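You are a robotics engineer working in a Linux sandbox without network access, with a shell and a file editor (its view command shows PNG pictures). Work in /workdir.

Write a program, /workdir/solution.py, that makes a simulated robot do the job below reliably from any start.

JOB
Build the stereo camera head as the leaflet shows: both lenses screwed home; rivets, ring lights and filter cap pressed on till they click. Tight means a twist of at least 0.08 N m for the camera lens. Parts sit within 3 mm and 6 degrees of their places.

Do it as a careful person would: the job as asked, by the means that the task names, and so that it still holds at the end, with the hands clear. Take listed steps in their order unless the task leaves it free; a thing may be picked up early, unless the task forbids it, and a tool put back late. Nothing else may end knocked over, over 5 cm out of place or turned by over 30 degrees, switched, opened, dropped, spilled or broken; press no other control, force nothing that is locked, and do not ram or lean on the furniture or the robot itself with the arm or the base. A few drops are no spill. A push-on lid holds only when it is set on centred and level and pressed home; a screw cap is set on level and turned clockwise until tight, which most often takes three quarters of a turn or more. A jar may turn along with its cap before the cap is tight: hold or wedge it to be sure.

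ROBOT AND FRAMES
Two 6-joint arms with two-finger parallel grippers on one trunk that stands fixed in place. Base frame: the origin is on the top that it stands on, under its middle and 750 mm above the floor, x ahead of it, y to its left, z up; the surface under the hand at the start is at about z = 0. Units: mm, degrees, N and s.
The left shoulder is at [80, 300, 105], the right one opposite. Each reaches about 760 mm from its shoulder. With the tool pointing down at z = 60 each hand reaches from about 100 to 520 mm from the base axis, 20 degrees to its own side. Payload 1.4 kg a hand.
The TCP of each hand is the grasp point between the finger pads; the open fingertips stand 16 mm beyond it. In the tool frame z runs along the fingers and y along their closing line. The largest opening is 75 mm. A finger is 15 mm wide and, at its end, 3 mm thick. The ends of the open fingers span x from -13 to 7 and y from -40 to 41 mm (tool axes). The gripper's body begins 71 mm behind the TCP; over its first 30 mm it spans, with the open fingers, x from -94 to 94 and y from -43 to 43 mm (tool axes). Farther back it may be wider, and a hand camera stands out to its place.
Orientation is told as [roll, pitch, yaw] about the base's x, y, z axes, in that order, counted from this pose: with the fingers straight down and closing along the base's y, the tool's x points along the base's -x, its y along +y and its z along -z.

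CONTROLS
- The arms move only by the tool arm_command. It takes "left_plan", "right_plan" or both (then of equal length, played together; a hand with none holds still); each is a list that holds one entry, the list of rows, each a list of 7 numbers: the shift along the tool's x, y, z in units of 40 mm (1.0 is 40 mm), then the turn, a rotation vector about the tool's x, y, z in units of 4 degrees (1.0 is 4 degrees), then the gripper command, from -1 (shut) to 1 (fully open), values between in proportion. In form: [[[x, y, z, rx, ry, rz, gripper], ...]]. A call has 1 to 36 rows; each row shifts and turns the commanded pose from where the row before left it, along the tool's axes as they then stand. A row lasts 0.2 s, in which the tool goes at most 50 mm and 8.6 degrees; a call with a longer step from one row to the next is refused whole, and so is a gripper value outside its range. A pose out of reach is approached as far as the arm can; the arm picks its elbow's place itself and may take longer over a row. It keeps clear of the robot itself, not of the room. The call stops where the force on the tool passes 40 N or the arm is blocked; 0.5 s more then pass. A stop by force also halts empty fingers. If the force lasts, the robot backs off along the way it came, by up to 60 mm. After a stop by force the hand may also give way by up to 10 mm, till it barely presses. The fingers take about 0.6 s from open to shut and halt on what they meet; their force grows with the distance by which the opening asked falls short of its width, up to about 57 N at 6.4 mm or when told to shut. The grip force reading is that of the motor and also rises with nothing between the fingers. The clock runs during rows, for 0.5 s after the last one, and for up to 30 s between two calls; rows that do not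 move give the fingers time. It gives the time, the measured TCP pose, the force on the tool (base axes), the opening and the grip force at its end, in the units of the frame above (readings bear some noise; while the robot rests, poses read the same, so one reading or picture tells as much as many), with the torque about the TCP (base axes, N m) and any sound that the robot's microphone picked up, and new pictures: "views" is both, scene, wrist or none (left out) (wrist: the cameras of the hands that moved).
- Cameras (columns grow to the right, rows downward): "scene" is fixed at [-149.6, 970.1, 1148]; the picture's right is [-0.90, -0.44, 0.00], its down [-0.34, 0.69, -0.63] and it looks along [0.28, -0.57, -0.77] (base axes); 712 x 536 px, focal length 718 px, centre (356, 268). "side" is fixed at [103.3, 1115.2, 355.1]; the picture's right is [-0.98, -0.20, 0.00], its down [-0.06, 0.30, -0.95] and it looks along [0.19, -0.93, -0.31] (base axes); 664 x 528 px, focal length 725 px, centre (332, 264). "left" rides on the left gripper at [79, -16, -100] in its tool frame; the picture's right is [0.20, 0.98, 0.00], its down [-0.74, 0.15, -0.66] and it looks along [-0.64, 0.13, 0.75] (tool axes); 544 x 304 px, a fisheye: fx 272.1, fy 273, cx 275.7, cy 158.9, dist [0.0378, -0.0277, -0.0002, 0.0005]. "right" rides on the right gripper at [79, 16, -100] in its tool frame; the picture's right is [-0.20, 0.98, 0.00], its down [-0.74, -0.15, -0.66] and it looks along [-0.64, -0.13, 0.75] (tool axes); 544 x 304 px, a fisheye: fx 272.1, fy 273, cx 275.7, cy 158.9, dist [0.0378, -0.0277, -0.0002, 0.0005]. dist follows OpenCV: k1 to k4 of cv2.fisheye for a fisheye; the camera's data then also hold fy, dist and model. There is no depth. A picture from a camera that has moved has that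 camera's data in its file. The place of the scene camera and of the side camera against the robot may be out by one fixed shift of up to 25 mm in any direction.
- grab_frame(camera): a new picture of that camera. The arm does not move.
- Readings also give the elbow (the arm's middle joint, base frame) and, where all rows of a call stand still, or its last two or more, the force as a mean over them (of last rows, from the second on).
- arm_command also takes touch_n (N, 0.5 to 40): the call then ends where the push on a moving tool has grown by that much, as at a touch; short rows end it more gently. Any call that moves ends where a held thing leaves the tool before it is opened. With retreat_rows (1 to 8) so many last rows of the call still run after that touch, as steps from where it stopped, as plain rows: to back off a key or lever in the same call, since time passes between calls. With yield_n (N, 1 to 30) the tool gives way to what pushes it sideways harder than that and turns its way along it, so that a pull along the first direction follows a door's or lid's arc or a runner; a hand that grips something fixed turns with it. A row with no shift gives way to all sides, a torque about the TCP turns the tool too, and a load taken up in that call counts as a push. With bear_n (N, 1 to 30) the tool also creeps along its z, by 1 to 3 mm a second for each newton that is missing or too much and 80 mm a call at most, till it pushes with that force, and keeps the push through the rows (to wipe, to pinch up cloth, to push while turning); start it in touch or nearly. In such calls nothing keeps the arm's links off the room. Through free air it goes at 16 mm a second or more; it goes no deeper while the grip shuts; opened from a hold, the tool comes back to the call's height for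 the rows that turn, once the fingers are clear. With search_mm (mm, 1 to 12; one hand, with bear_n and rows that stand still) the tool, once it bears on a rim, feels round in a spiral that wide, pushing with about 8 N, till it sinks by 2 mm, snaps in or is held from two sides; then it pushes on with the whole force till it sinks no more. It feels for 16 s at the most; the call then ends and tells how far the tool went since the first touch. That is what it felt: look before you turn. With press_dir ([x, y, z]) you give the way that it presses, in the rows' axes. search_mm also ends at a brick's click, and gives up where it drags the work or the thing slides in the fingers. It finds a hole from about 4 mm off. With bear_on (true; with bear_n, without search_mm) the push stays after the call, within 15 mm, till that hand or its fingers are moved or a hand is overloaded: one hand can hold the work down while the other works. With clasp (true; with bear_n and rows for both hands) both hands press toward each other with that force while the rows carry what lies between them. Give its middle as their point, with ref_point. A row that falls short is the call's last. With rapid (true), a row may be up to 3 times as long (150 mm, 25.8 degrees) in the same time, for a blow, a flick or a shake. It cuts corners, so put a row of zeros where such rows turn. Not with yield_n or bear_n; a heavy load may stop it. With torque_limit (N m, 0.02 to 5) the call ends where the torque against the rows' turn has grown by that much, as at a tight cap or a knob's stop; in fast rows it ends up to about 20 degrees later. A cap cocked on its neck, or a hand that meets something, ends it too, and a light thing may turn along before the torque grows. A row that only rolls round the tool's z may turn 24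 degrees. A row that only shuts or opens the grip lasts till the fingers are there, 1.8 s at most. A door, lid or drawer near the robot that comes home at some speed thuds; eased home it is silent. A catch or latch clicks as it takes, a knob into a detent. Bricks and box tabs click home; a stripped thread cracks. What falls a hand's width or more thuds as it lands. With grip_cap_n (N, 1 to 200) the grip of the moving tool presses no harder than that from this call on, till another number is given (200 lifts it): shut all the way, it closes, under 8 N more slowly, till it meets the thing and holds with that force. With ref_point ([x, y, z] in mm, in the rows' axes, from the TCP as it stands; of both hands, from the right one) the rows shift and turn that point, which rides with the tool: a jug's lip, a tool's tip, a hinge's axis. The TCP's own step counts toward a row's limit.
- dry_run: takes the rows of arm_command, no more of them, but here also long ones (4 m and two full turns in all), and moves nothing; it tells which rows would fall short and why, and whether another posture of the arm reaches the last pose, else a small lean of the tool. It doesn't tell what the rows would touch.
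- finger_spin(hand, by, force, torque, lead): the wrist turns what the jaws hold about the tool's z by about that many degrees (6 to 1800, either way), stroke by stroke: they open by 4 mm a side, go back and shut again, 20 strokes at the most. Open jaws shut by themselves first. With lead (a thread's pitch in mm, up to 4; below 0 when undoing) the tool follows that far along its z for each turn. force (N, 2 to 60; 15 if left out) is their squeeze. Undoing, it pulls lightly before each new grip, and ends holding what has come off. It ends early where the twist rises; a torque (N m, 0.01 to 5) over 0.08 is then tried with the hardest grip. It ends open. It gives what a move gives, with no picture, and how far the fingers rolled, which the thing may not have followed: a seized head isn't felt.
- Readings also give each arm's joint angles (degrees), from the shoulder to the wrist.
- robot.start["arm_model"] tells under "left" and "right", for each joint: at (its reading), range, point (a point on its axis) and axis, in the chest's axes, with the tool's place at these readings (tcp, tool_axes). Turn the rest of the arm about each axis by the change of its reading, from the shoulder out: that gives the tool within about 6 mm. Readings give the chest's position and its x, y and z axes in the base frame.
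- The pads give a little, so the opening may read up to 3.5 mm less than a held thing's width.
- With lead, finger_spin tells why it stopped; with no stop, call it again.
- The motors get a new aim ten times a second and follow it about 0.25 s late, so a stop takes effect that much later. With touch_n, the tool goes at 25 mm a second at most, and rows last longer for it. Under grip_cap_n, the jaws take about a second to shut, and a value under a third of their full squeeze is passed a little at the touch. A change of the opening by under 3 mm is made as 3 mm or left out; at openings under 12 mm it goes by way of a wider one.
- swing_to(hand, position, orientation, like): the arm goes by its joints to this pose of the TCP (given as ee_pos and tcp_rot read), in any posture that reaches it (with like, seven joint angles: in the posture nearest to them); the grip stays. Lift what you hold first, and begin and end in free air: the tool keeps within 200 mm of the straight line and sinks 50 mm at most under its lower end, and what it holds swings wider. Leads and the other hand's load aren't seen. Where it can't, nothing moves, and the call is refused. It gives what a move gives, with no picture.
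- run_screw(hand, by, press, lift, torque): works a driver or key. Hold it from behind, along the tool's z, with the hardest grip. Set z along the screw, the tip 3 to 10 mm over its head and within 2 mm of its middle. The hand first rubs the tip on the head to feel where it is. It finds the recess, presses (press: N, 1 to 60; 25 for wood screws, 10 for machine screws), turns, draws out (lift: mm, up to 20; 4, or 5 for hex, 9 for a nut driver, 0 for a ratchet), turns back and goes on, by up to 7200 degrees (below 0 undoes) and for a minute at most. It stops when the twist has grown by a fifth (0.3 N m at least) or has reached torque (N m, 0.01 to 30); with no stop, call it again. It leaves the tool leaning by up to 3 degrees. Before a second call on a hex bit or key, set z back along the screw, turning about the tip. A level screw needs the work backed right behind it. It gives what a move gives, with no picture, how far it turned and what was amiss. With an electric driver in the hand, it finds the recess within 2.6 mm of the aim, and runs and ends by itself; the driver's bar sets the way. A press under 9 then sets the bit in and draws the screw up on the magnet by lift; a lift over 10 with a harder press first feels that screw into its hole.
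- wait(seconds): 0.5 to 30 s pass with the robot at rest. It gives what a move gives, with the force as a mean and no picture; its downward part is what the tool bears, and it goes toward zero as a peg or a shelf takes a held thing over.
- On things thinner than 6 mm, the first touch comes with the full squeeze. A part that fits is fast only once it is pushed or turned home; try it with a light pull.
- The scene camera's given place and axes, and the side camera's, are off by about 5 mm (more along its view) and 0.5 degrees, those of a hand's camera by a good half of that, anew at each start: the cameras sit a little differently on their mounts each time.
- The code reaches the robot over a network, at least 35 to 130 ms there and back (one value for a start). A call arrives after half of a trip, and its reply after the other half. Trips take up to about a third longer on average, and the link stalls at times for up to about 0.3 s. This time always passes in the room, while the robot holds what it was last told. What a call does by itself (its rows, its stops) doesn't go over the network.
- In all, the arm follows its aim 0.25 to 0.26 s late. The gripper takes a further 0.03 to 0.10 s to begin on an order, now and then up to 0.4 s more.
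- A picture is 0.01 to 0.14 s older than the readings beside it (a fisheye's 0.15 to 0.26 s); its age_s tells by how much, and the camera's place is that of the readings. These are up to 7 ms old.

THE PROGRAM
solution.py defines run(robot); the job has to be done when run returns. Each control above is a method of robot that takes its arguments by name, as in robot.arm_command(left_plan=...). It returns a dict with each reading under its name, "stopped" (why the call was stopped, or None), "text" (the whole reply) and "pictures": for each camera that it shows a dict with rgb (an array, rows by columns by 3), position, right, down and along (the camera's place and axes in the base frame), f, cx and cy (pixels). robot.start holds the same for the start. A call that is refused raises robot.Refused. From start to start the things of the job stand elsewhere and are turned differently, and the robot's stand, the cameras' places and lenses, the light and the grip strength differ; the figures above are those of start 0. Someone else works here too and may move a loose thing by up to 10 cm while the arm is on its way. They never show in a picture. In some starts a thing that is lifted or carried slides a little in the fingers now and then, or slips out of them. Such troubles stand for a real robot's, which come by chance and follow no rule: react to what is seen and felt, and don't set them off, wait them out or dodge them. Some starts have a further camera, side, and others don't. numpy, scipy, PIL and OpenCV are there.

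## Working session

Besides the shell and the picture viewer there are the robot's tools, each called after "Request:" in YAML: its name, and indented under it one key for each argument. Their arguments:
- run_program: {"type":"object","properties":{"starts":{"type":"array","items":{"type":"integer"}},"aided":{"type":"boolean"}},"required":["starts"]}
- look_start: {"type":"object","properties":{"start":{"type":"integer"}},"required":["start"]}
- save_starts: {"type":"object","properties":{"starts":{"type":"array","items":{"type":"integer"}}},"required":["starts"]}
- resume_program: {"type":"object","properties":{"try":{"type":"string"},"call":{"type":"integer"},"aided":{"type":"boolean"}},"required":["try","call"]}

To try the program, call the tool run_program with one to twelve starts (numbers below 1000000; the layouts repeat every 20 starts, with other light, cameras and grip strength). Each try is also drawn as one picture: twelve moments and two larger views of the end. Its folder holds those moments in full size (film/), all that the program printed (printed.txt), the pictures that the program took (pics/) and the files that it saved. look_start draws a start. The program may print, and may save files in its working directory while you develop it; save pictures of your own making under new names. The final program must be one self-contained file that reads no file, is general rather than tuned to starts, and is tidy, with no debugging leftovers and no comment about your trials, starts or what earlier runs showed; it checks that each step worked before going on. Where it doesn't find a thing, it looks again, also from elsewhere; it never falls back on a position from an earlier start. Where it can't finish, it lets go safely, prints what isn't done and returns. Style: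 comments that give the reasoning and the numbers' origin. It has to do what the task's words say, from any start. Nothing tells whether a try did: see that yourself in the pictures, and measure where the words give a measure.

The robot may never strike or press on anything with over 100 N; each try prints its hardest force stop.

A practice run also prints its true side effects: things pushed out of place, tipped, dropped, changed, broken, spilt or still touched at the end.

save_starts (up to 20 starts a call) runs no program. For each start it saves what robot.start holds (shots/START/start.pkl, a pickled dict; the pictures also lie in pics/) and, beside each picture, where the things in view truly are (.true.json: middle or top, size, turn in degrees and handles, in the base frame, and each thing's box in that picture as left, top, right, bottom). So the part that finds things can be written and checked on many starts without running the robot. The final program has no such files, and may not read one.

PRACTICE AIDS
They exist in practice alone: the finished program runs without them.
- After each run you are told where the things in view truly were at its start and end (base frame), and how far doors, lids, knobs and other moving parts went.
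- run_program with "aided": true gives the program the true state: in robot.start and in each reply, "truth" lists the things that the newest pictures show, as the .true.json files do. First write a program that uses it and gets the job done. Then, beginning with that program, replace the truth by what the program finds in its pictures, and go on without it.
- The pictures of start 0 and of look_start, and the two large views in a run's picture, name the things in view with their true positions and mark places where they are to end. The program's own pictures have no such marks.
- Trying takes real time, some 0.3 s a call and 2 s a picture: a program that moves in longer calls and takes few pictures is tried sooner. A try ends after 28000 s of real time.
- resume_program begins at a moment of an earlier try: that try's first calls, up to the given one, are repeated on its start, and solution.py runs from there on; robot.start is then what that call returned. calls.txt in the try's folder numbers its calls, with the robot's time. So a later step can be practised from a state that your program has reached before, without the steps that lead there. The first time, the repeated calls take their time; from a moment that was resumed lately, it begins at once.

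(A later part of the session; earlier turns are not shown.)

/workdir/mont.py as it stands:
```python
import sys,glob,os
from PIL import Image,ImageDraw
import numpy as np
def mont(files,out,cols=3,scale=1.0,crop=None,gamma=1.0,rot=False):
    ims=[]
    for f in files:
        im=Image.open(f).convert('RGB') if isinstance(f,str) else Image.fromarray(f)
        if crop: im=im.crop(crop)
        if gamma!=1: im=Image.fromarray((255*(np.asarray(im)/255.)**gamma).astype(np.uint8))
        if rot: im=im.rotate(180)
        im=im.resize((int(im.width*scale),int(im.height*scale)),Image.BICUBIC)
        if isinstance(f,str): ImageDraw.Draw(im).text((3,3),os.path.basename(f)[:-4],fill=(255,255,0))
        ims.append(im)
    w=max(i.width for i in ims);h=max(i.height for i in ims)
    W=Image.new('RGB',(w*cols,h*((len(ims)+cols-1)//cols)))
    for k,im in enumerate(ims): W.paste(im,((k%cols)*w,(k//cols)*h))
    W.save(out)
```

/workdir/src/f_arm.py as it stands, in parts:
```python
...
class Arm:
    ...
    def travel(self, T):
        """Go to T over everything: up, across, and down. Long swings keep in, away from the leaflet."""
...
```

Request:
run_program:
  starts: [2,5]
  aided: true

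```text
start 2: the program ran to its end; ended at 277 s after 72 calls; force stops 0; side effects: none; picture: runs/018_start2/film.png
truly, at the start (base frame, mm): camera housing middle [212.0, 142.0, 21.0], turned -136.0 degrees; dot projector middle [245.0, 558.0, 25.0], turned -90.0 degrees; face plate middle [416.0, 570.0, 25.0], turned -92.0 degrees; sensor board middle [307.0, 535.0, 18.0], turned -90.0 degrees; lens mount middle [245.0, 494.0, 17.0], turned -90.0 degrees; sensor board middle [307.0, 445.0, 18.0], turned -90.0 degrees; lens mount middle [245.0, 428.0, 17.0], turned -90.0 degrees; push rivet middle [271.0, -146.0, 21.0], turned -90.0 degrees; push rivet middle [271.0, -196.0, 21.0], turned -90.0 degrees; push rivet middle [270.0, -246.0, 21.0], turned -90.0 degrees; push rivet middle [270.0, -296.0, 21.0], turned -90.0 degrees; camera lens middle [353.0, -161.0, 22.0], turned -90.0 degrees; camera lens middle [352.0, -227.0, 22.0], turned -90.0 degrees; ring light middle [419.0, -173.0, 10.0], turned -90.0 degrees; ring light middle [418.0, -269.0, 10.0], turned -90.0 degrees; filter cap middle [352.0, -289.0, 12.0], turned -90.0 degrees
truly, at the end (base frame, mm): camera housing middle [212.0, 142.0, 21.0], turned -136.0 degrees; dot projector middle [245.0, 558.0, 25.0], turned -90.0 degrees; face plate middle [416.0, 570.0, 25.0], turned -92.0 degrees; sensor board middle [307.0, 535.0, 18.0], turned -90.0 degrees; lens mount middle [245.0, 494.0, 17.0], turned -90.0 degrees; sensor board middle [307.0, 445.0, 18.0], turned -90.0 degrees; lens mount middle [245.0, 428.0, 17.0], turned -90.0 degrees; push rivet middle [271.0, -146.0, 21.0], turned -90.0 degrees; push rivet middle [271.0, -196.0, 21.0], turned -90.0 degrees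; push rivet middle [270.0, -246.0, 21.0], turned -90.0 degrees; push rivet middle [270.0, -296.0, 21.0], turned -90.0 degrees; camera lens middle [353.0, -161.0, 22.0], turned -90.0 degrees; camera lens middle [352.0, -227.0, 22.0], turned -90.0 degrees; ring light middle [419.0, -173.0, 10.0], turned -90.0 degrees; ring light middle [418.0, -269.0, 10.0], turned -90.0 degrees; filter cap middle [352.0, -289.0, 12.0], turned -90.0 degrees

start 5: the program ran to its end; ended at 284 s after 72 calls; force stops 0; side effects: none; picture: runs/018_start5/film.png
truly, at the start (base frame, mm): camera housing middle [299.0, 218.0, 21.0], turned 42.0 degrees; dot projector middle [240.0, 645.0, 25.0], turned -92.0 degrees; face plate middle [375.0, 669.0, 28.0], turned 99.0 degrees; sensor board middle [301.0, 619.0, 18.0], turned -92.0 degrees; lens mount middle [237.0, 581.0, 17.0], turned -92.0 degrees; sensor board middle [297.0, 529.0, 18.0], turned -92.0 degrees; lens mount middle [234.0, 515.0, 17.0], turned -92.0 degrees; push rivet middle [273.0, -73.0, 21.0], turned -93.0 degrees; push rivet middle [270.0, -123.0, 21.0], turned -93.0 degrees; push rivet middle [267.0, -173.0, 21.0], turned -93.0 degrees; push rivet middle [264.0, -223.0, 21.0], turned -93.0 degrees; camera lens middle [354.0, -93.0, 22.0], turned -93.0 degrees; camera lens middle [350.0, -159.0, 22.0], turned -93.0 degrees; ring light middle [419.0, -109.0, 10.0], turned -93.0 degrees; ring light middle [414.0, -204.0, 10.0], turned -93.0 degrees; filter cap middle [347.0, -221.0, 12.0], turned -93.0 degrees
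truly, at the end (base frame, mm): camera housing middle [299.0, 218.0, 21.0], turned 42.0 degrees; dot projector middle [240.0, 645.0, 25.0], turned -92.0 degrees; face plate middle [375.0, 669.0, 28.0], turned 99.0 degrees; sensor board middle [301.0, 619.0, 18.0], turned -92.0 degrees; lens mount middle [237.0, 581.0, 17.0], turned -92.0 degrees; sensor board middle [297.0, 529.0, 18.0], turned -92.0 degrees; lens mount middle [234.0, 515.0, 17.0], turned -92.0 degrees; push rivet middle [273.0, -73.0, 21.0], turned -93.0 degrees; push rivet middle [270.0, -123.0, 21.0], turned -93.0 degrees; push rivet middle [267.0, -173.0, 21.0], turned -93.0 degrees; push rivet middle [264.0, -223.0, 21.0], turned -93.0 degrees; camera lens middle [354.0, -93.0, 22.0], turned -93.0 degrees; camera lens middle [350.0, -159.0, 22.0], turned -93.0 degrees; ring light middle [419.0, -109.0, 10.0], turned -93.0 degrees; ring light middle [414.0, -204.0, 10.0], turned -93.0 degrees; filter cap middle [347.0, -221.0, 12.0], turned -93.0 degrees
```

```bash
cd /workdir && cut -c1-200 runs/018_start2/log.txt runs/018_start5/log.txt
```

```text
   8    16 A0 q [63. 25. 77. 78. 90. -7.] offset [ 0.02 -0.26  0.11 -0.   -0.02 -0.03] half [0.24 1.04 0.03 0.83 0.45 0.34] mm [-0.35  0.36  1.04]
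  11    23 A swung q [63. 25. 77. 78. 90. -7.] offset [ 0.14 -0.21  0.01  0.   -0.02  0.19] half [0.21 0.8  0.21 0.73 0.43 0.51] mm [-0.95 -0.4   1.15]
  19    68 A after 6 q [63. 25. 78. 78. 89. -8.] offset [ 0.1  -0.06 -0.23 -0.1  -0.1   0.15] half [0.16 0.7  0.46 0.46 0.57 0.36] mm [-0.3  -1.64  1.11]
  22    81 B q [-42.  27.  77.  76.  91.  18.] offset [-0.05 -0.18 -0.08 -0.02 -0.06  0.15] half [0.09 1.04 0.14 0.59 0.64 0.24] mm [0.34 0.35 1.35]
  31   133 A after 6 q [63. 25. 77. 78. 90. -7.] offset [ 0.16  0.14 -0.33  0.   -0.13  0.11] half [0.23 0.95 0.42 0.47 0.54 0.43] mm [-0.61 -1.84  0.4 ]
  34   146 B q [-42.  26.  78.  76.  91.  18.] offset [ 0.06 -0.48  0.71 -0.39  0.    0.21] half [0.28 0.72 0.55 0.38 0.58 0.38] mm [-0.61 -1.25 -0.16]
  43   198 A after 6 q [63. 25. 78. 78. 90. -7.] offset [ 0.03  0.26 -0.74  0.15 -0.19  0.18] half [0.25 0.79 0.43 0.56 0.59 0.45] mm [ 0.29 -2.54  1.35]
  46   210 B q [-41.  27.  77.  76.  91.  18.] offset [ 0.19 -0.58  1.13 -0.54  0.    0.24] half [0.31 0.72 0.4  0.47 0.55 0.41] mm [-0.92 -2.56 -1.21]
  51   230 B swung q [-41.  27.  77.  76.  91.  19.] offset [ 0.07 -0.15 -0.25  0.1   0.05 -0.08] half [ 0.19  0.77 -0.05  0.41  0.44  0.39] mm [0.59 0.25 1.86]
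  52   232 at limit -1.00 [-41.2   27.3   77.53  87.03  90.96  18.94] None
  55   239 B after limit -1 q [-41.  27.  78.  76.  91.  19.] offset [ 0.   -0.38  0.2  -0.08 -0.12 -0.1 ] half [0.17 0.72 0.64 0.35 0.61 0.32] mm [-0.16 -0.56  1.4 ]
  58   246 B swung q [-41.  27.  77.  76.  91.  19.] offset [-0.04 -0.22 -0.06 -0.07  0.07 -0.04] half [0.17 0.75 0.49 0.6  0.51 0.42] mm [0.09 0.75 1.4 ]
  59   247   !! arm_command  left hand out of reach, approached as far as the arm can: row 3 (row 3: joint 4 at its end (1 is at the shoulder); short by 4.0 mm and 1.0 degrees)
  59   247 at limit 1.00 [-41.02  27.37  78.54  87.16  90.67  19.23] None
  62   255 B after limit 1 q [-41.  27.  78.  75.  91.  19.] offset [-0.   -0.07 -0.35  1.39  0.04 -0.1 ] half [0.27 0.81 0.63 0.48 0.59 0.32] mm [-3.36 -2.7   2.74]
  65   261 B swung q [-41.  27.  78.  74.  90.  19.] offset [-0.02 -0.06 -0.53 -0.02 -0.05 -0.02] half [0.22 0.86 0.05 0.55 0.64 0.27] mm [1.79 1.54 2.31]
  66   263   !! arm_command  left hand out of reach, approached as far as the arm can: row 4 (row 4: joint 4 at its end (1 is at the shoulder); short by 10.0 mm and 2.0 degrees)
  66   263 at limit 3.00 [-41.24  26.95  80.9   87.11  90.21  19.54] None
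  69   270 B after limit 3 q [-41.  27.  80.  70.  91.  19.] offset [ 0.14  0.37 -1.26  3.42 -0.03  0.2 ] half [0.25 0.79 0.4  0.3  0.59 0.5 ] mm [-5.97 -6.74  4.43]
  72   277 B swung q [-41.  26.  81.  67.  90.  19.] offset [ 0.02  0.01 -0.23  0.12  0.2   0.11] half [ 0.39  0.99 -0.01  0.61  0.71  0.54] mm [0.15 0.64 0.85]
   8    16 A0 q [63. 25. 78. 77. 90. -7.] offset [ 0.   -0.01  0.02  0.06 -0.09  0.  ] half [0.28 0.72 0.49 0.27 0.5  0.63] mm [-0.4   0.15  0.05]
  11    23 A swung q [63. 25. 78. 77. 90. -7.] offset [ 0.   -0.04  0.02  0.08 -0.04  0.05] half [0.24 0.94 0.11 0.44 0.55 0.24] mm [-0.35  0.3   0.25]
  19    70 A after 6 q [63. 25. 78. 78. 89. -7.] offset [ 0.07 -0.26  0.05 -0.1   0.01 -0.03] half [0.24 0.69 0.75 0.3  0.58 0.19] mm [-0.25 -0.34  1.15]
  22    82 B q [-42.  26.  78.  76.  90.  19.] offset [ 0.09 -0.05 -0.1   0.09  0.13  0.19] half [0.25 0.91 0.18 0.62 0.61 0.4 ] mm [ 0.3 -0.2  0.7]
  31   136 A after 6 q [63. 25. 77. 78. 89. -7.] offset [ 0.17 -0.34  0.33 -0.4  -0.    0.12] half [0.28 1.02 0.22 0.7  0.51 0.38] mm [-0.85 -0.74  0.4 ]
  34   148 B q [-42.  26.  78.  76.  91.  18.] offset [ 0.03 -0.24  0.21 -0.21 -0.08 -0.07] half [0.28 0.94 0.08 0.77 0.53 0.43] mm [ 0.25 -0.3   0.45]
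  43   202 A after 6 q [63. 25. 78. 77. 89. -7.] offset [ 0.08 -0.45  0.01 -0.11 -0.07 -0.27] half [0.26 0.76 0.4  0.4  0.71 0.46] mm [-0.25 -0.59  2.35]
  46   215 B q [-42.  26.  77.  76.  90.  18.] offset [ 0.04 -0.17 -0.05  0.23  0.05 -0.06] half [0.35 0.7  0.56 0.31 0.5  0.3 ] mm [-0.55 -0.55  1.3 ]
  51   235 B swung q [-41.  26.  78.  76.  91.  19.] offset [-0.03 -0.17 -0.12  0.13 -0.16 -0.03] half [0.23 1.05 0.07 0.75 0.45 0.48] mm [ 0.14 -0.2   1.54]
  52   237 at limit -1.00 [-40.83  25.88  79.37  86.94  91.19  19.3 ] None
  55   245 B after limit -1 q [-41.  26.  78.  76.  91.  19.] offset [-0.24 -0.17 -0.04 -0.03 -0.08 -0.19] half [0.33 0.93 0.22 0.77 0.59 0.33] mm [-0.65  1.25  1.1 ]
  58   252 B swung q [-41.  26.  79.  75.  91.  19.] offset [-0.1  -0.29  0.18 -0.02 -0.06 -0.15] half [0.25 0.8  0.16 0.5  0.49 0.25] mm [-0.85 -0.05  1.  ]
  59   253   !! arm_command  left hand out of reach, approached as far as the arm can: row 3 (row 3: joint 4 at its end (1 is at the shoulder); short by 5.0 mm and 1.0 degrees)
  59   253 at limit 1.00 [-40.58  25.79  79.86  86.94  91.26  19.81] None
  62   261 B after limit 1 q [-41.  26.  80.  73.  92.  19.] offset [-0.07  0.11 -0.72  1.72  0.13 -0.11] half [0.23 0.62 0.39 0.36 0.52 0.32] mm [-3.71 -2.01  3.15]
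  65   268 B swung q [-41.  26.  81.  72.  91.  20.] offset [ 0.01 -0.11 -0.12 -0.05  0.1   0.11] half [0.33 1.15 0.18 0.61 0.63 0.38] mm [0.49 0.64 1.04]
  66   269   !! arm_command  left hand out of reach, approached as far as the arm can: row 4 (row 4: joint 4 at its end (1 is at the shoulder); short by 12.0 mm and 3.0 degrees)
  66   269 at limit 3.00 [-40.48  25.02  82.91  87.15  91.01  20.01] None
  69   277 B after limit 3 q [-41.  25.  82.  68.  91.  19.] offset [-0.08  0.65 -1.36  3.71 -0.05 -0.01] half [0.28 0.68 0.57 0.49 0.54 0.39] mm [-7.75 -6.16  2.97]
  72   284 B swung q [-41.  24.  83.  65.  91.  19.] offset [ 0.05 -0.17 -0.22  0.08  0.02  0.09] half [0.2  0.85 0.47 0.46 0.46 0.3 ] mm [0.79 0.19 2.  ]
```

```bash
cd /workdir && cat dev/common.py
```

```text
import glob,json,os,pickle,sys,time
import numpy as np
from PIL import Image
np.set_printoptions(precision=2,suppress=True,linewidth=220)
sys.path.insert(0,'/workdir')
from mont import mont
for _f in sorted(glob.glob('/workdir/src/*.py')): exec(compile(open(_f).read(),_f,'exec'))
def loadpic(png):
    p=json.load(open(png[:-4]+'.json')); p['rgb']=np.asarray(Image.open(png).convert('RGB')); return p
def overlay(view,items,s=3,crop=None,gamma=0.65,pad=25):
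    im=(255*(view.rgb/255)**gamma).astype(np.uint8)
    im=cv2.resize(im,None,fx=s,fy=s,interpolation=cv2.INTER_CUBIC); allu=[]
    for it in items:
        body,T=it[:2]; col=it[2] if len(it)>2 else (255,0,0)
        p,t,w=view.outline(body,T,[i[:2] for i in items if i[0] is not body or i[1] is not T])
        if not len(p): continue
        uv,n=view.traces(T,p,t); allu.append(uv.reshape(-1,2))
        for u in uv[:,1::2].reshape(-1,2):
            x,y=((u+0.5)*s-0.5).round().astype(int); im[y,x]=col
            if s>=3: im[y,min(x+1,im.shape[1]-1)]=col; im[min(y+1,im.shape[0]-1),x]=col
    if crop=='auto' and allu:
        u=np.concatenate(allu); crop=(*np.maximum(u.min(0)-pad,0),*(u.max(0)+pad))
    if crop is not None and crop!='auto':
        c=[int(v*s) for v in crop]; im=im[c[1]:c[3],c[0]:c[2]]
    return np.ascontiguousarray(im)
def mount0(h):
    s=1 if h=='left' else -1
    R=np.c_[[0.203*s,0.979,0],[-0.739,0.153*s,-0.657],[-0.643,0.133*s,0.754]]
    return frame([78.7,-16.2*s,-100],Rotation.from_matrix(R).as_matrix())
def rpose(r,h):
    return frame(r[h+'_ee_pos'],Rotation.from_euler('xyz',r[h+'_tcp_rot'],degrees=True).as_matrix()@FINGERS_DOWN)
def logviews(run,h):
    log=pickle.load(open(f'/workdir/runs/{run}/log.pkl','rb')); E=[e['r'] for e in log if h in e['r'].get('pictures',{})]
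    r=[r for r in E if r[h+'_grip_width']>70]
    Ms=[]
    for x in r[:5]:
        v=View(x['pictures'][h],mount0(h)); f=search(v,Fingers(x[h+'_grip_width']),np.eye(4),np.diag(np.square([2.5,2.5,2.5,.3,.3,.3]))); Ms.append((f.share,f.pose))
    M=inv(max(Ms,key=lambda a:a[0])[1])@mount0(h)
    out=[]
    for x in E:
        v=View(x['pictures'][h],rpose(x,h)@M); v.mask(Fingers(x[h+"_grip_width"],0.8).hulls,inv(M)); v.blind[256:]=True; v.r=x; v.M=M; out.append(v)
    return out,[(round(a,2),gap(np.eye(4),b)) for a,b in Ms]
def camdoubt(view,T,mm=5,deg=2.5):
    # object twist caused by tool error about the TCP
    tcp=(view.camera@inv(view.M))[:3,3]; d=T[:3,3]-tcp
    A=np.eye(6); A[:3,3:]=-np.array([[0,-d[2],d[1]],[d[2],0,-d[0]],[-d[1],d[0],0]])*np.pi/180
    return A@spread(mm,mm,deg,deg)@A.T
def truth(run,name):
    s=int(run.split('start')[1])%20; T={}
    for f in glob.glob(f'/workdir/shots/{s}/pics/*.true.json'):
        for t in json.load(open(f))['things']:
            if t['name']==name: T[tuple(t['centre'])]=flat(*t['centre'][:2],t['foot_top_z'][0],t['yaw'])
    return list(T.values())
def bundle(make,D,free,items,rounds=(3,2,2,1.5),sig=3.0):
    """items: [view,T,doubt,prior,others]"""
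    D=dict(D); D0=dict(D)
    for reach in rounds:
        B=make(D); Bp=[make({**D,k:D[k]+1e-3}) for k in free]
        H=np.eye(len(free))/sig**2; g=np.array([D0[k]-D[k] for k in free])/sig**2; shares=[]
        for it in items:
            v,T,doubt,prior,others=it
            f=refine(v,B,T,doubt,others,prior=prior,reaches=(reach,reach)); it[1]=T=f.pose; shares.append(f.share)
            p,t,w=v.outline(B,T,others)
            if len(p)<8: continue
            uv,n=v.traces(T,p,t); o,s=nearest_steps(v,uv,n,reach)
            Jp=np.einsum('nk,nkj->nj',n.mean(1),pixel_slopes(v,T,p.mean(1))); Jd=[]
            eye=(inv(T)@v.camera)[:3,3]
            for b in Bp:
                p2=b.seen_from(eye)[0]; d=np.linalg.norm(p[:,None,1]-p2[None,:,1],axis=-1); k=d.argmin(1)
                Jd.append(np.where(d.min(1)<0.01,((v.project(apply(T,p2[k]))-uv)*n).sum(-1).mean(1)/1e-3,0))
            Jd=np.array(Jd).T; W=w*s**2/(s**2+16)/0.25/(1+(o/(0.7*reach))**2)**2
            S=np.linalg.inv(doubt); Hpp=Jp.T@(Jp*W[:,None])+S; Hdp=Jd.T@(Jp*W[:,None]); gp=Jp.T@(W*o)+S@gap(T,prior)
            H+=Jd.T@(Jd*W[:,None])-Hdp@np.linalg.solve(Hpp,Hdp.T); g+=Jd.T@(W*o)-Hdp@np.linalg.solve(Hpp,gp)
        d=np.linalg.solve(H,g); sd=np.sqrt(np.diag(np.linalg.inv(H)))
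        for k,x in zip(free,d): D[k]+=x
    print(' '.join(f'{k}={D[k]:.2f}({s:.2f})' for k,s in zip(free,sd)),'share %.2f'%np.mean(shares))
    return D
def plots(panels,cols,out='/workdir/tmp/a.png',w=260,h=200):
    """panels: list of (title,[(x,y,colour)])"""
    ims=[]
    for title,sets in panels:
        im=np.full((h,w,3),255,np.uint8); X=np.concatenate([np.ravel(s[0]) for s in sets]); Y=np.concatenate([np.ravel(s[1]) for s in sets])
        for x,y,c in sets:
            for a,b in zip(np.ravel(x),np.ravel(y)): cv2.circle(im,(int(8+(a-X.min())/(np.ptp(X)+1e-9)*(w-16)),int(h-8-(b-Y.min())/(np.ptp(Y)+1e-9)*(h-30))),2,c,-1)
        cv2.putText(im,'%s x%.1f..%.1f y%.2f..%.2f'%(title,X.min(),X.max(),Y.min(),Y.max()),(3,12),0,0.36,(0,0,0)); im[-1]=im[:,-1]=0; ims.append(im)
    mont(ims,out,cols)
```

```bash
cd /workdir; ls; wc -l src/*; cat build.sh; cat src/a_geom.py src/b_shape.py
```

```text
__pycache__
build.sh
dev
exp1.py
exp2.py
exp3.py
exp4.py
exp5.py
exp6.py
explib.py
explib2.py
kin.py
mont.py
pics
runs
shots
solution.py
src
start0
tmp
   77 src/a_geom.py
  194 src/b_shape.py
  288 src/c_view.py
   90 src/d_parts.py
   89 src/e_belief.py
  305 src/f_arm.py
  194 src/g_watch.py
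  133 src/h_hands.py
  298 src/i_job.py
 1668 total
#!/bin/bash
# usage: build.sh dev extra.py | build.sh final
cd /workdir
if [ "$1" = final ]; then cat src/*.py | grep -v '# DEV$' > solution.py
else cat src/*.py dev/hooks.py $2 > solution.py; fi
python -m py_compile solution.py
import copy
import math

import cv2
import numpy as np
from scipy.spatial.transform import Rotation

# ---------------------------------------------------------------------------------------------
# Poses are 4 x 4 matrices in mm. A "twist" is a shift in mm and a turn in degrees.
# ---------------------------------------------------------------------------------------------

FINGERS_DOWN = np.diag([-1.0, 1.0, -1.0])   # the tool's axes at roll = pitch = yaw = 0
UP = np.array([0.0, 0.0, 1.0])


def turn(vector):
    """Rotation matrix of a rotation vector in degrees."""
    return cv2.Rodrigues(np.radians(np.asarray(vector, float)))[0]


def turn_of(R):
    """Rotation vector in degrees of a rotation matrix."""
    return np.degrees(Rotation.from_matrix(R).as_rotvec())


def frame(p=(0, 0, 0), R=np.eye(3)):
    T = np.eye(4)
    T[:3, :3], T[:3, 3] = R, p
    return T


def flat(x=0.0, y=0.0, z=0.0, yaw=0.0):
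    return frame((x, y, z), turn((0, 0, yaw)))


def inv(T):
    return frame(-T[:3, :3].T @ T[:3, 3], T[:3, :3].T)


def apply(T, points):
    return np.asarray(points, float) @ T[:3, :3].T + T[:3, 3]


def moved(T, twist):
    """T shifted along and turned about the outer frame's axes, round its own origin."""
    return frame(T[:3, 3] + twist[:3], turn(twist[3:]) @ T[:3, :3])


def gap(A, B):
    """The twist that takes A to B."""
    return np.r_[B[:3, 3] - A[:3, 3], turn_of(B[:3, :3] @ A[:3, :3].T)]


def raised(T, dz):
    return frame(T[:3, 3] + dz * UP, T[:3, :3])


def wrap(angle, period=360.0):
    return (angle + period / 2) % period - period / 2


def yaw_of(T):
    """Heading of a thing or of the tool; the y axis serves for both."""
    return math.degrees(math.atan2(-T[0, 1], T[1, 1]))


def tilt_of(T):
    return math.degrees(math.acos(np.clip(T[2, 2], -1, 1)))


def norm(v):
    return float(np.linalg.norm(v))


def tool_down(p, yaw, pitch=0.0):
    """Tool pose with the fingers down; a pitch below 0 swings them away from the camera."""
    return frame(p, turn((0, 0, yaw)) @ turn((0, pitch, 0)) @ FINGERS_DOWN)


# ---------------------------------------------------------------------------------------------
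# Shapes. Every part is a stack of upright prisms with holes; the fingers are convex hulls.
# An edge is cut into pieces of a few mm, and each piece is looked at in SUB places.
# ---------------------------------------------------------------------------------------------

SUB = 4
PIECE = 4.0


def line_pieces(a, b, count=None):
    """Points and tangents, pieces x SUB x 3 each, of the straight edge from a to b."""
    a, b = np.asarray(a, float), np.asarray(b, float)
    count = count or max(1, round(norm(b - a) / PIECE))
    share = (np.arange(count * SUB).reshape(count, SUB, 1) + 0.5) / (count * SUB)
    points = a + share * (b - a)
    return points, np.broadcast_to((b - a) / norm(b - a), points.shape)


class Circle:
    def __init__(self, diameter, x=0.0, y=0.0):
        self.r, self.c = diameter / 2, np.array([x, y], float)

    def holds(self, p):
        return ((p[..., :2] - self.c) ** 2).sum(-1) < self.r ** 2

    def span(self, o, d):
        """From which t to which t the rays o + t d run inside."""
        o, d = o[:2] - self.c, d[:, :2]
        a, b = (d * d).sum(1) + 1e-12, d @ o
        half = np.sqrt(np.maximum(b * b - a * (o @ o - self.r ** 2), 0))
        return (-b - half) / a, (-b + half) / a

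    def rim(self, z):
        count = max(8, min(round(2 * np.pi * self.r / 2.5), 20), round(2 * np.pi * self.r / PIECE))
        a = (np.arange(count * SUB).reshape(count, SUB) + 0.5) * 2 * np.pi / (count * SUB)
        x, y, zero = np.cos(a), np.sin(a), 0 * a
        return [(np.stack([self.c[0] + self.r * x, self.c[1] + self.r * y, zero + z], -1),
                 np.stack([-y, x, zero], -1))]

    def corners(self):
        return []

    def flanks(self, eye):
        """Where the outline of the round side runs as seen from the eye."""
        v = eye[:2] - self.c
        if norm(v) < 1.05 * self.r:
            return []
        a, b = math.atan2(v[1], v[0]), math.acos(self.r / norm(v))
        return [self.c + self.r * np.array([math.cos(a + s), math.sin(a + s)]) for s in (b, -b)]


class Rectangle:
    def __init__(self, length, width, x=0.0, y=0.0):
        self.h, self.c = np.array([length, width], float) / 2, np.array([x, y], float)

    def holds(self, p):
        return (np.abs(p[..., :2] - self.c) < self.h).all(-1)

    def span(self, o, d):
        d = np.where(np.abs(d[:, :2]) < 1e-9, 1e-9, d[:, :2])
        a, b = (self.c - self.h - o[:2]) / d, (self.c + self.h - o[:2]) / d
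        return np.minimum(a, b).max(1), np.maximum(a, b).min(1)

    def rim(self, z):
        c = self.corners()
        return [line_pieces(np.r_[c[i - 1], z], np.r_[c[i], z]) for i in range(4)]

    def corners(self):
        return self.c + self.h * np.array([[1, 1], [-1, 1], [-1, -1], [1, -1]])


class Prism:
    """An outline drawn up from one height to another. weight says how far its edges are trusted."""

    def __init__(self, outline, foot, top, holes=(), weight=1.0):
        self.outline, self.foot, self.top, self.holes, self.weight = outline, foot, top, holes, weight

    def holds(self, p):
        inside = (p[..., 2] > self.foot) & (p[..., 2] < self.top) & self.outline.holds(p)
        for hole in self.holes:
            inside &= ~hole.holds(p)
        return inside

    def crossed(self, o, d, end):
        """How much of each ray, from t = 0 to end, lies in the material."""
        dz = np.where(np.abs(d[:, 2]) < 1e-9, 1e-9, d[:, 2])
        a, b = (self.foot - o[2]) / dz, (self.top - o[2]) / dz
        near, far = self.outline.span(o, d)
        near = np.maximum(np.maximum(near, np.minimum(a, b)), 0)
        far = np.minimum(np.minimum(far, np.maximum(a, b)), end)
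        length = np.maximum(far - near, 0)
        for hole in self.holes:
            a, b = hole.span(o, d)
            length = length - np.maximum(np.minimum(b, far) - np.maximum(a, near), 0)
        return length

    def shifted(self, offset):
        def carry(shape):
            other = copy.copy(shape)
            other.c = shape.c + offset[:2]
            return other
        return Prism(carry(self.outline), self.foot + offset[2], self.top + offset[2],
                     [carry(h) for h in self.holes], self.weight)


class Hull:
    """A convex solid between two rings of corners."""

    def __init__(self, first, second):
        self.rails = list(zip(first, second))


def hidden(solids, eye, points):
    """Which points the solids hide from the eye; the last 0.7 mm of a ray may graze its own edge."""
    d = points - eye
    reach = np.linalg.norm(d, axis=1)
    d = d / reach[:, None]
    covered = np.zeros(len(points), bool)
    for solid in solids:
        covered |= solid.crossed(eye, d, reach - 0.7) > 0.02
    return covered


class Body:
    """Prisms that move as one, with the edges that a picture can show of them."""

    def __init__(self, prisms):
        self.prisms = list(prisms)
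        edges = []
        for prism in self.prisms:
            for shape in (prism.outline, *prism.holes) if prism.weight else ():
                runs = shape.rim(prism.top) + shape.rim(prism.foot)
                runs += [line_pieces(np.r_[c, prism.foot], np.r_[c, prism.top]) for c in shape.corners()]
                edges += [(p, t, np.full(len(p), prism.weight)) for p, t in runs]
        points, tangents, weights = (np.concatenate(part) for part in zip(*edges))
        # Probe the four quadrants round each piece: one full is a ridge, three a groove (its
        # shade is soft, so it counts less), two or four a seam that no picture shows.
        t = tangents[:, 1]
        across = np.where(np.abs(t[:, 2:]) > 0.5, [1.0, 0, 0], np.cross(t, UP))
        over = np.cross(t, across)
        full = 0
        for a in (-0.1, 0.1):
            for b in (-0.1, 0.1):
                probe = points[:, 1] + a * across + b * over
                full = full + np.any([prism.holds(probe) for prism in self.prisms], axis=0)
        keep = full % 2 == 1
        self.edges = points[keep], tangents[keep], (weights * np.where(full == 3, 0.3, 1))[keep]

    def seen_from(self, eye):
        """Points, tangents and weights of the pieces that the body itself doesn't hide."""
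        edges = [self.edges]
        for prism in self.prisms:
            if prism.weight and isinstance(prism.outline, Circle):
                for c in prism.outline.flanks(eye):
                    p, t = line_pieces(np.r_[c, prism.foot], np.r_[c, prism.top])
                    edges.append((p, t, np.full(len(p), prism.weight)))
        points, tangents, weights = (np.concatenate(part) for part in zip(*edges))
        shown = ~hidden(self.prisms, eye, points[:, ::SUB - 1].reshape(-1, 3)).reshape(-1, 2).any(1)
        return points[shown], tangents[shown], weights[shown]


class Fingers:
    """Both fingers in the tool's frame, as the hand camera's pictures show them: wedges 13 mm wide
    and 2.8 mm thick at the tip, with an upright front and a back that slopes away from the camera."""

    TIP = 16.0
    LEVELS = [(TIP, -7.0, 2.8, 2.8), (-10.7, -30.7, 7.5, 5.0), (-52.0, -68.0, 24.3, 14.0), (-66.0, -68.0, 25.5, 14.0)]
    FRONT = 5.9     # LEVELS: z, x of the back, thickness at the front and at the back

    def __init__(self, opening, margin=0.0):
        self.hulls, runs = [], []
        for side in (1, -1):
            def at(x, y, z):
                return np.array([x, side * (opening / 2 + y), z])
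            rings = [[at(self.FRONT + margin, -margin, z), at(self.FRONT + margin, front + margin, z),
                      at(back - margin, -margin, z), at(back - margin, rear + margin, z)]
                     for z, back, front, rear in self.LEVELS]
            for corner in rings[0]:
                corner[2] += margin
            self.hulls += [Hull(a, b) for a, b in zip(rings, rings[1:])]
            tip, knee, root = rings[:3]
            runs += [line_pieces(tip[0], tip[1]), line_pieces(tip[0], tip[2]), line_pieces(tip[1], knee[1]),
                     line_pieces(knee[1], (2 * root[1] + knee[1]) / 3), line_pieces(tip[2], knee[2])]
        points, tangents = (np.concatenate(part) for part in zip(*runs))
        self.edges = points, tangents, np.ones(len(points))

    def seen_from(self, eye):
        return self.edges

    def points(self):
        """Points along the corners of both fingers."""
        return np.array([a + s * (b - a) for hull in self.hulls for a, b in hull.rails for s in np.arange(6) / 6])
```

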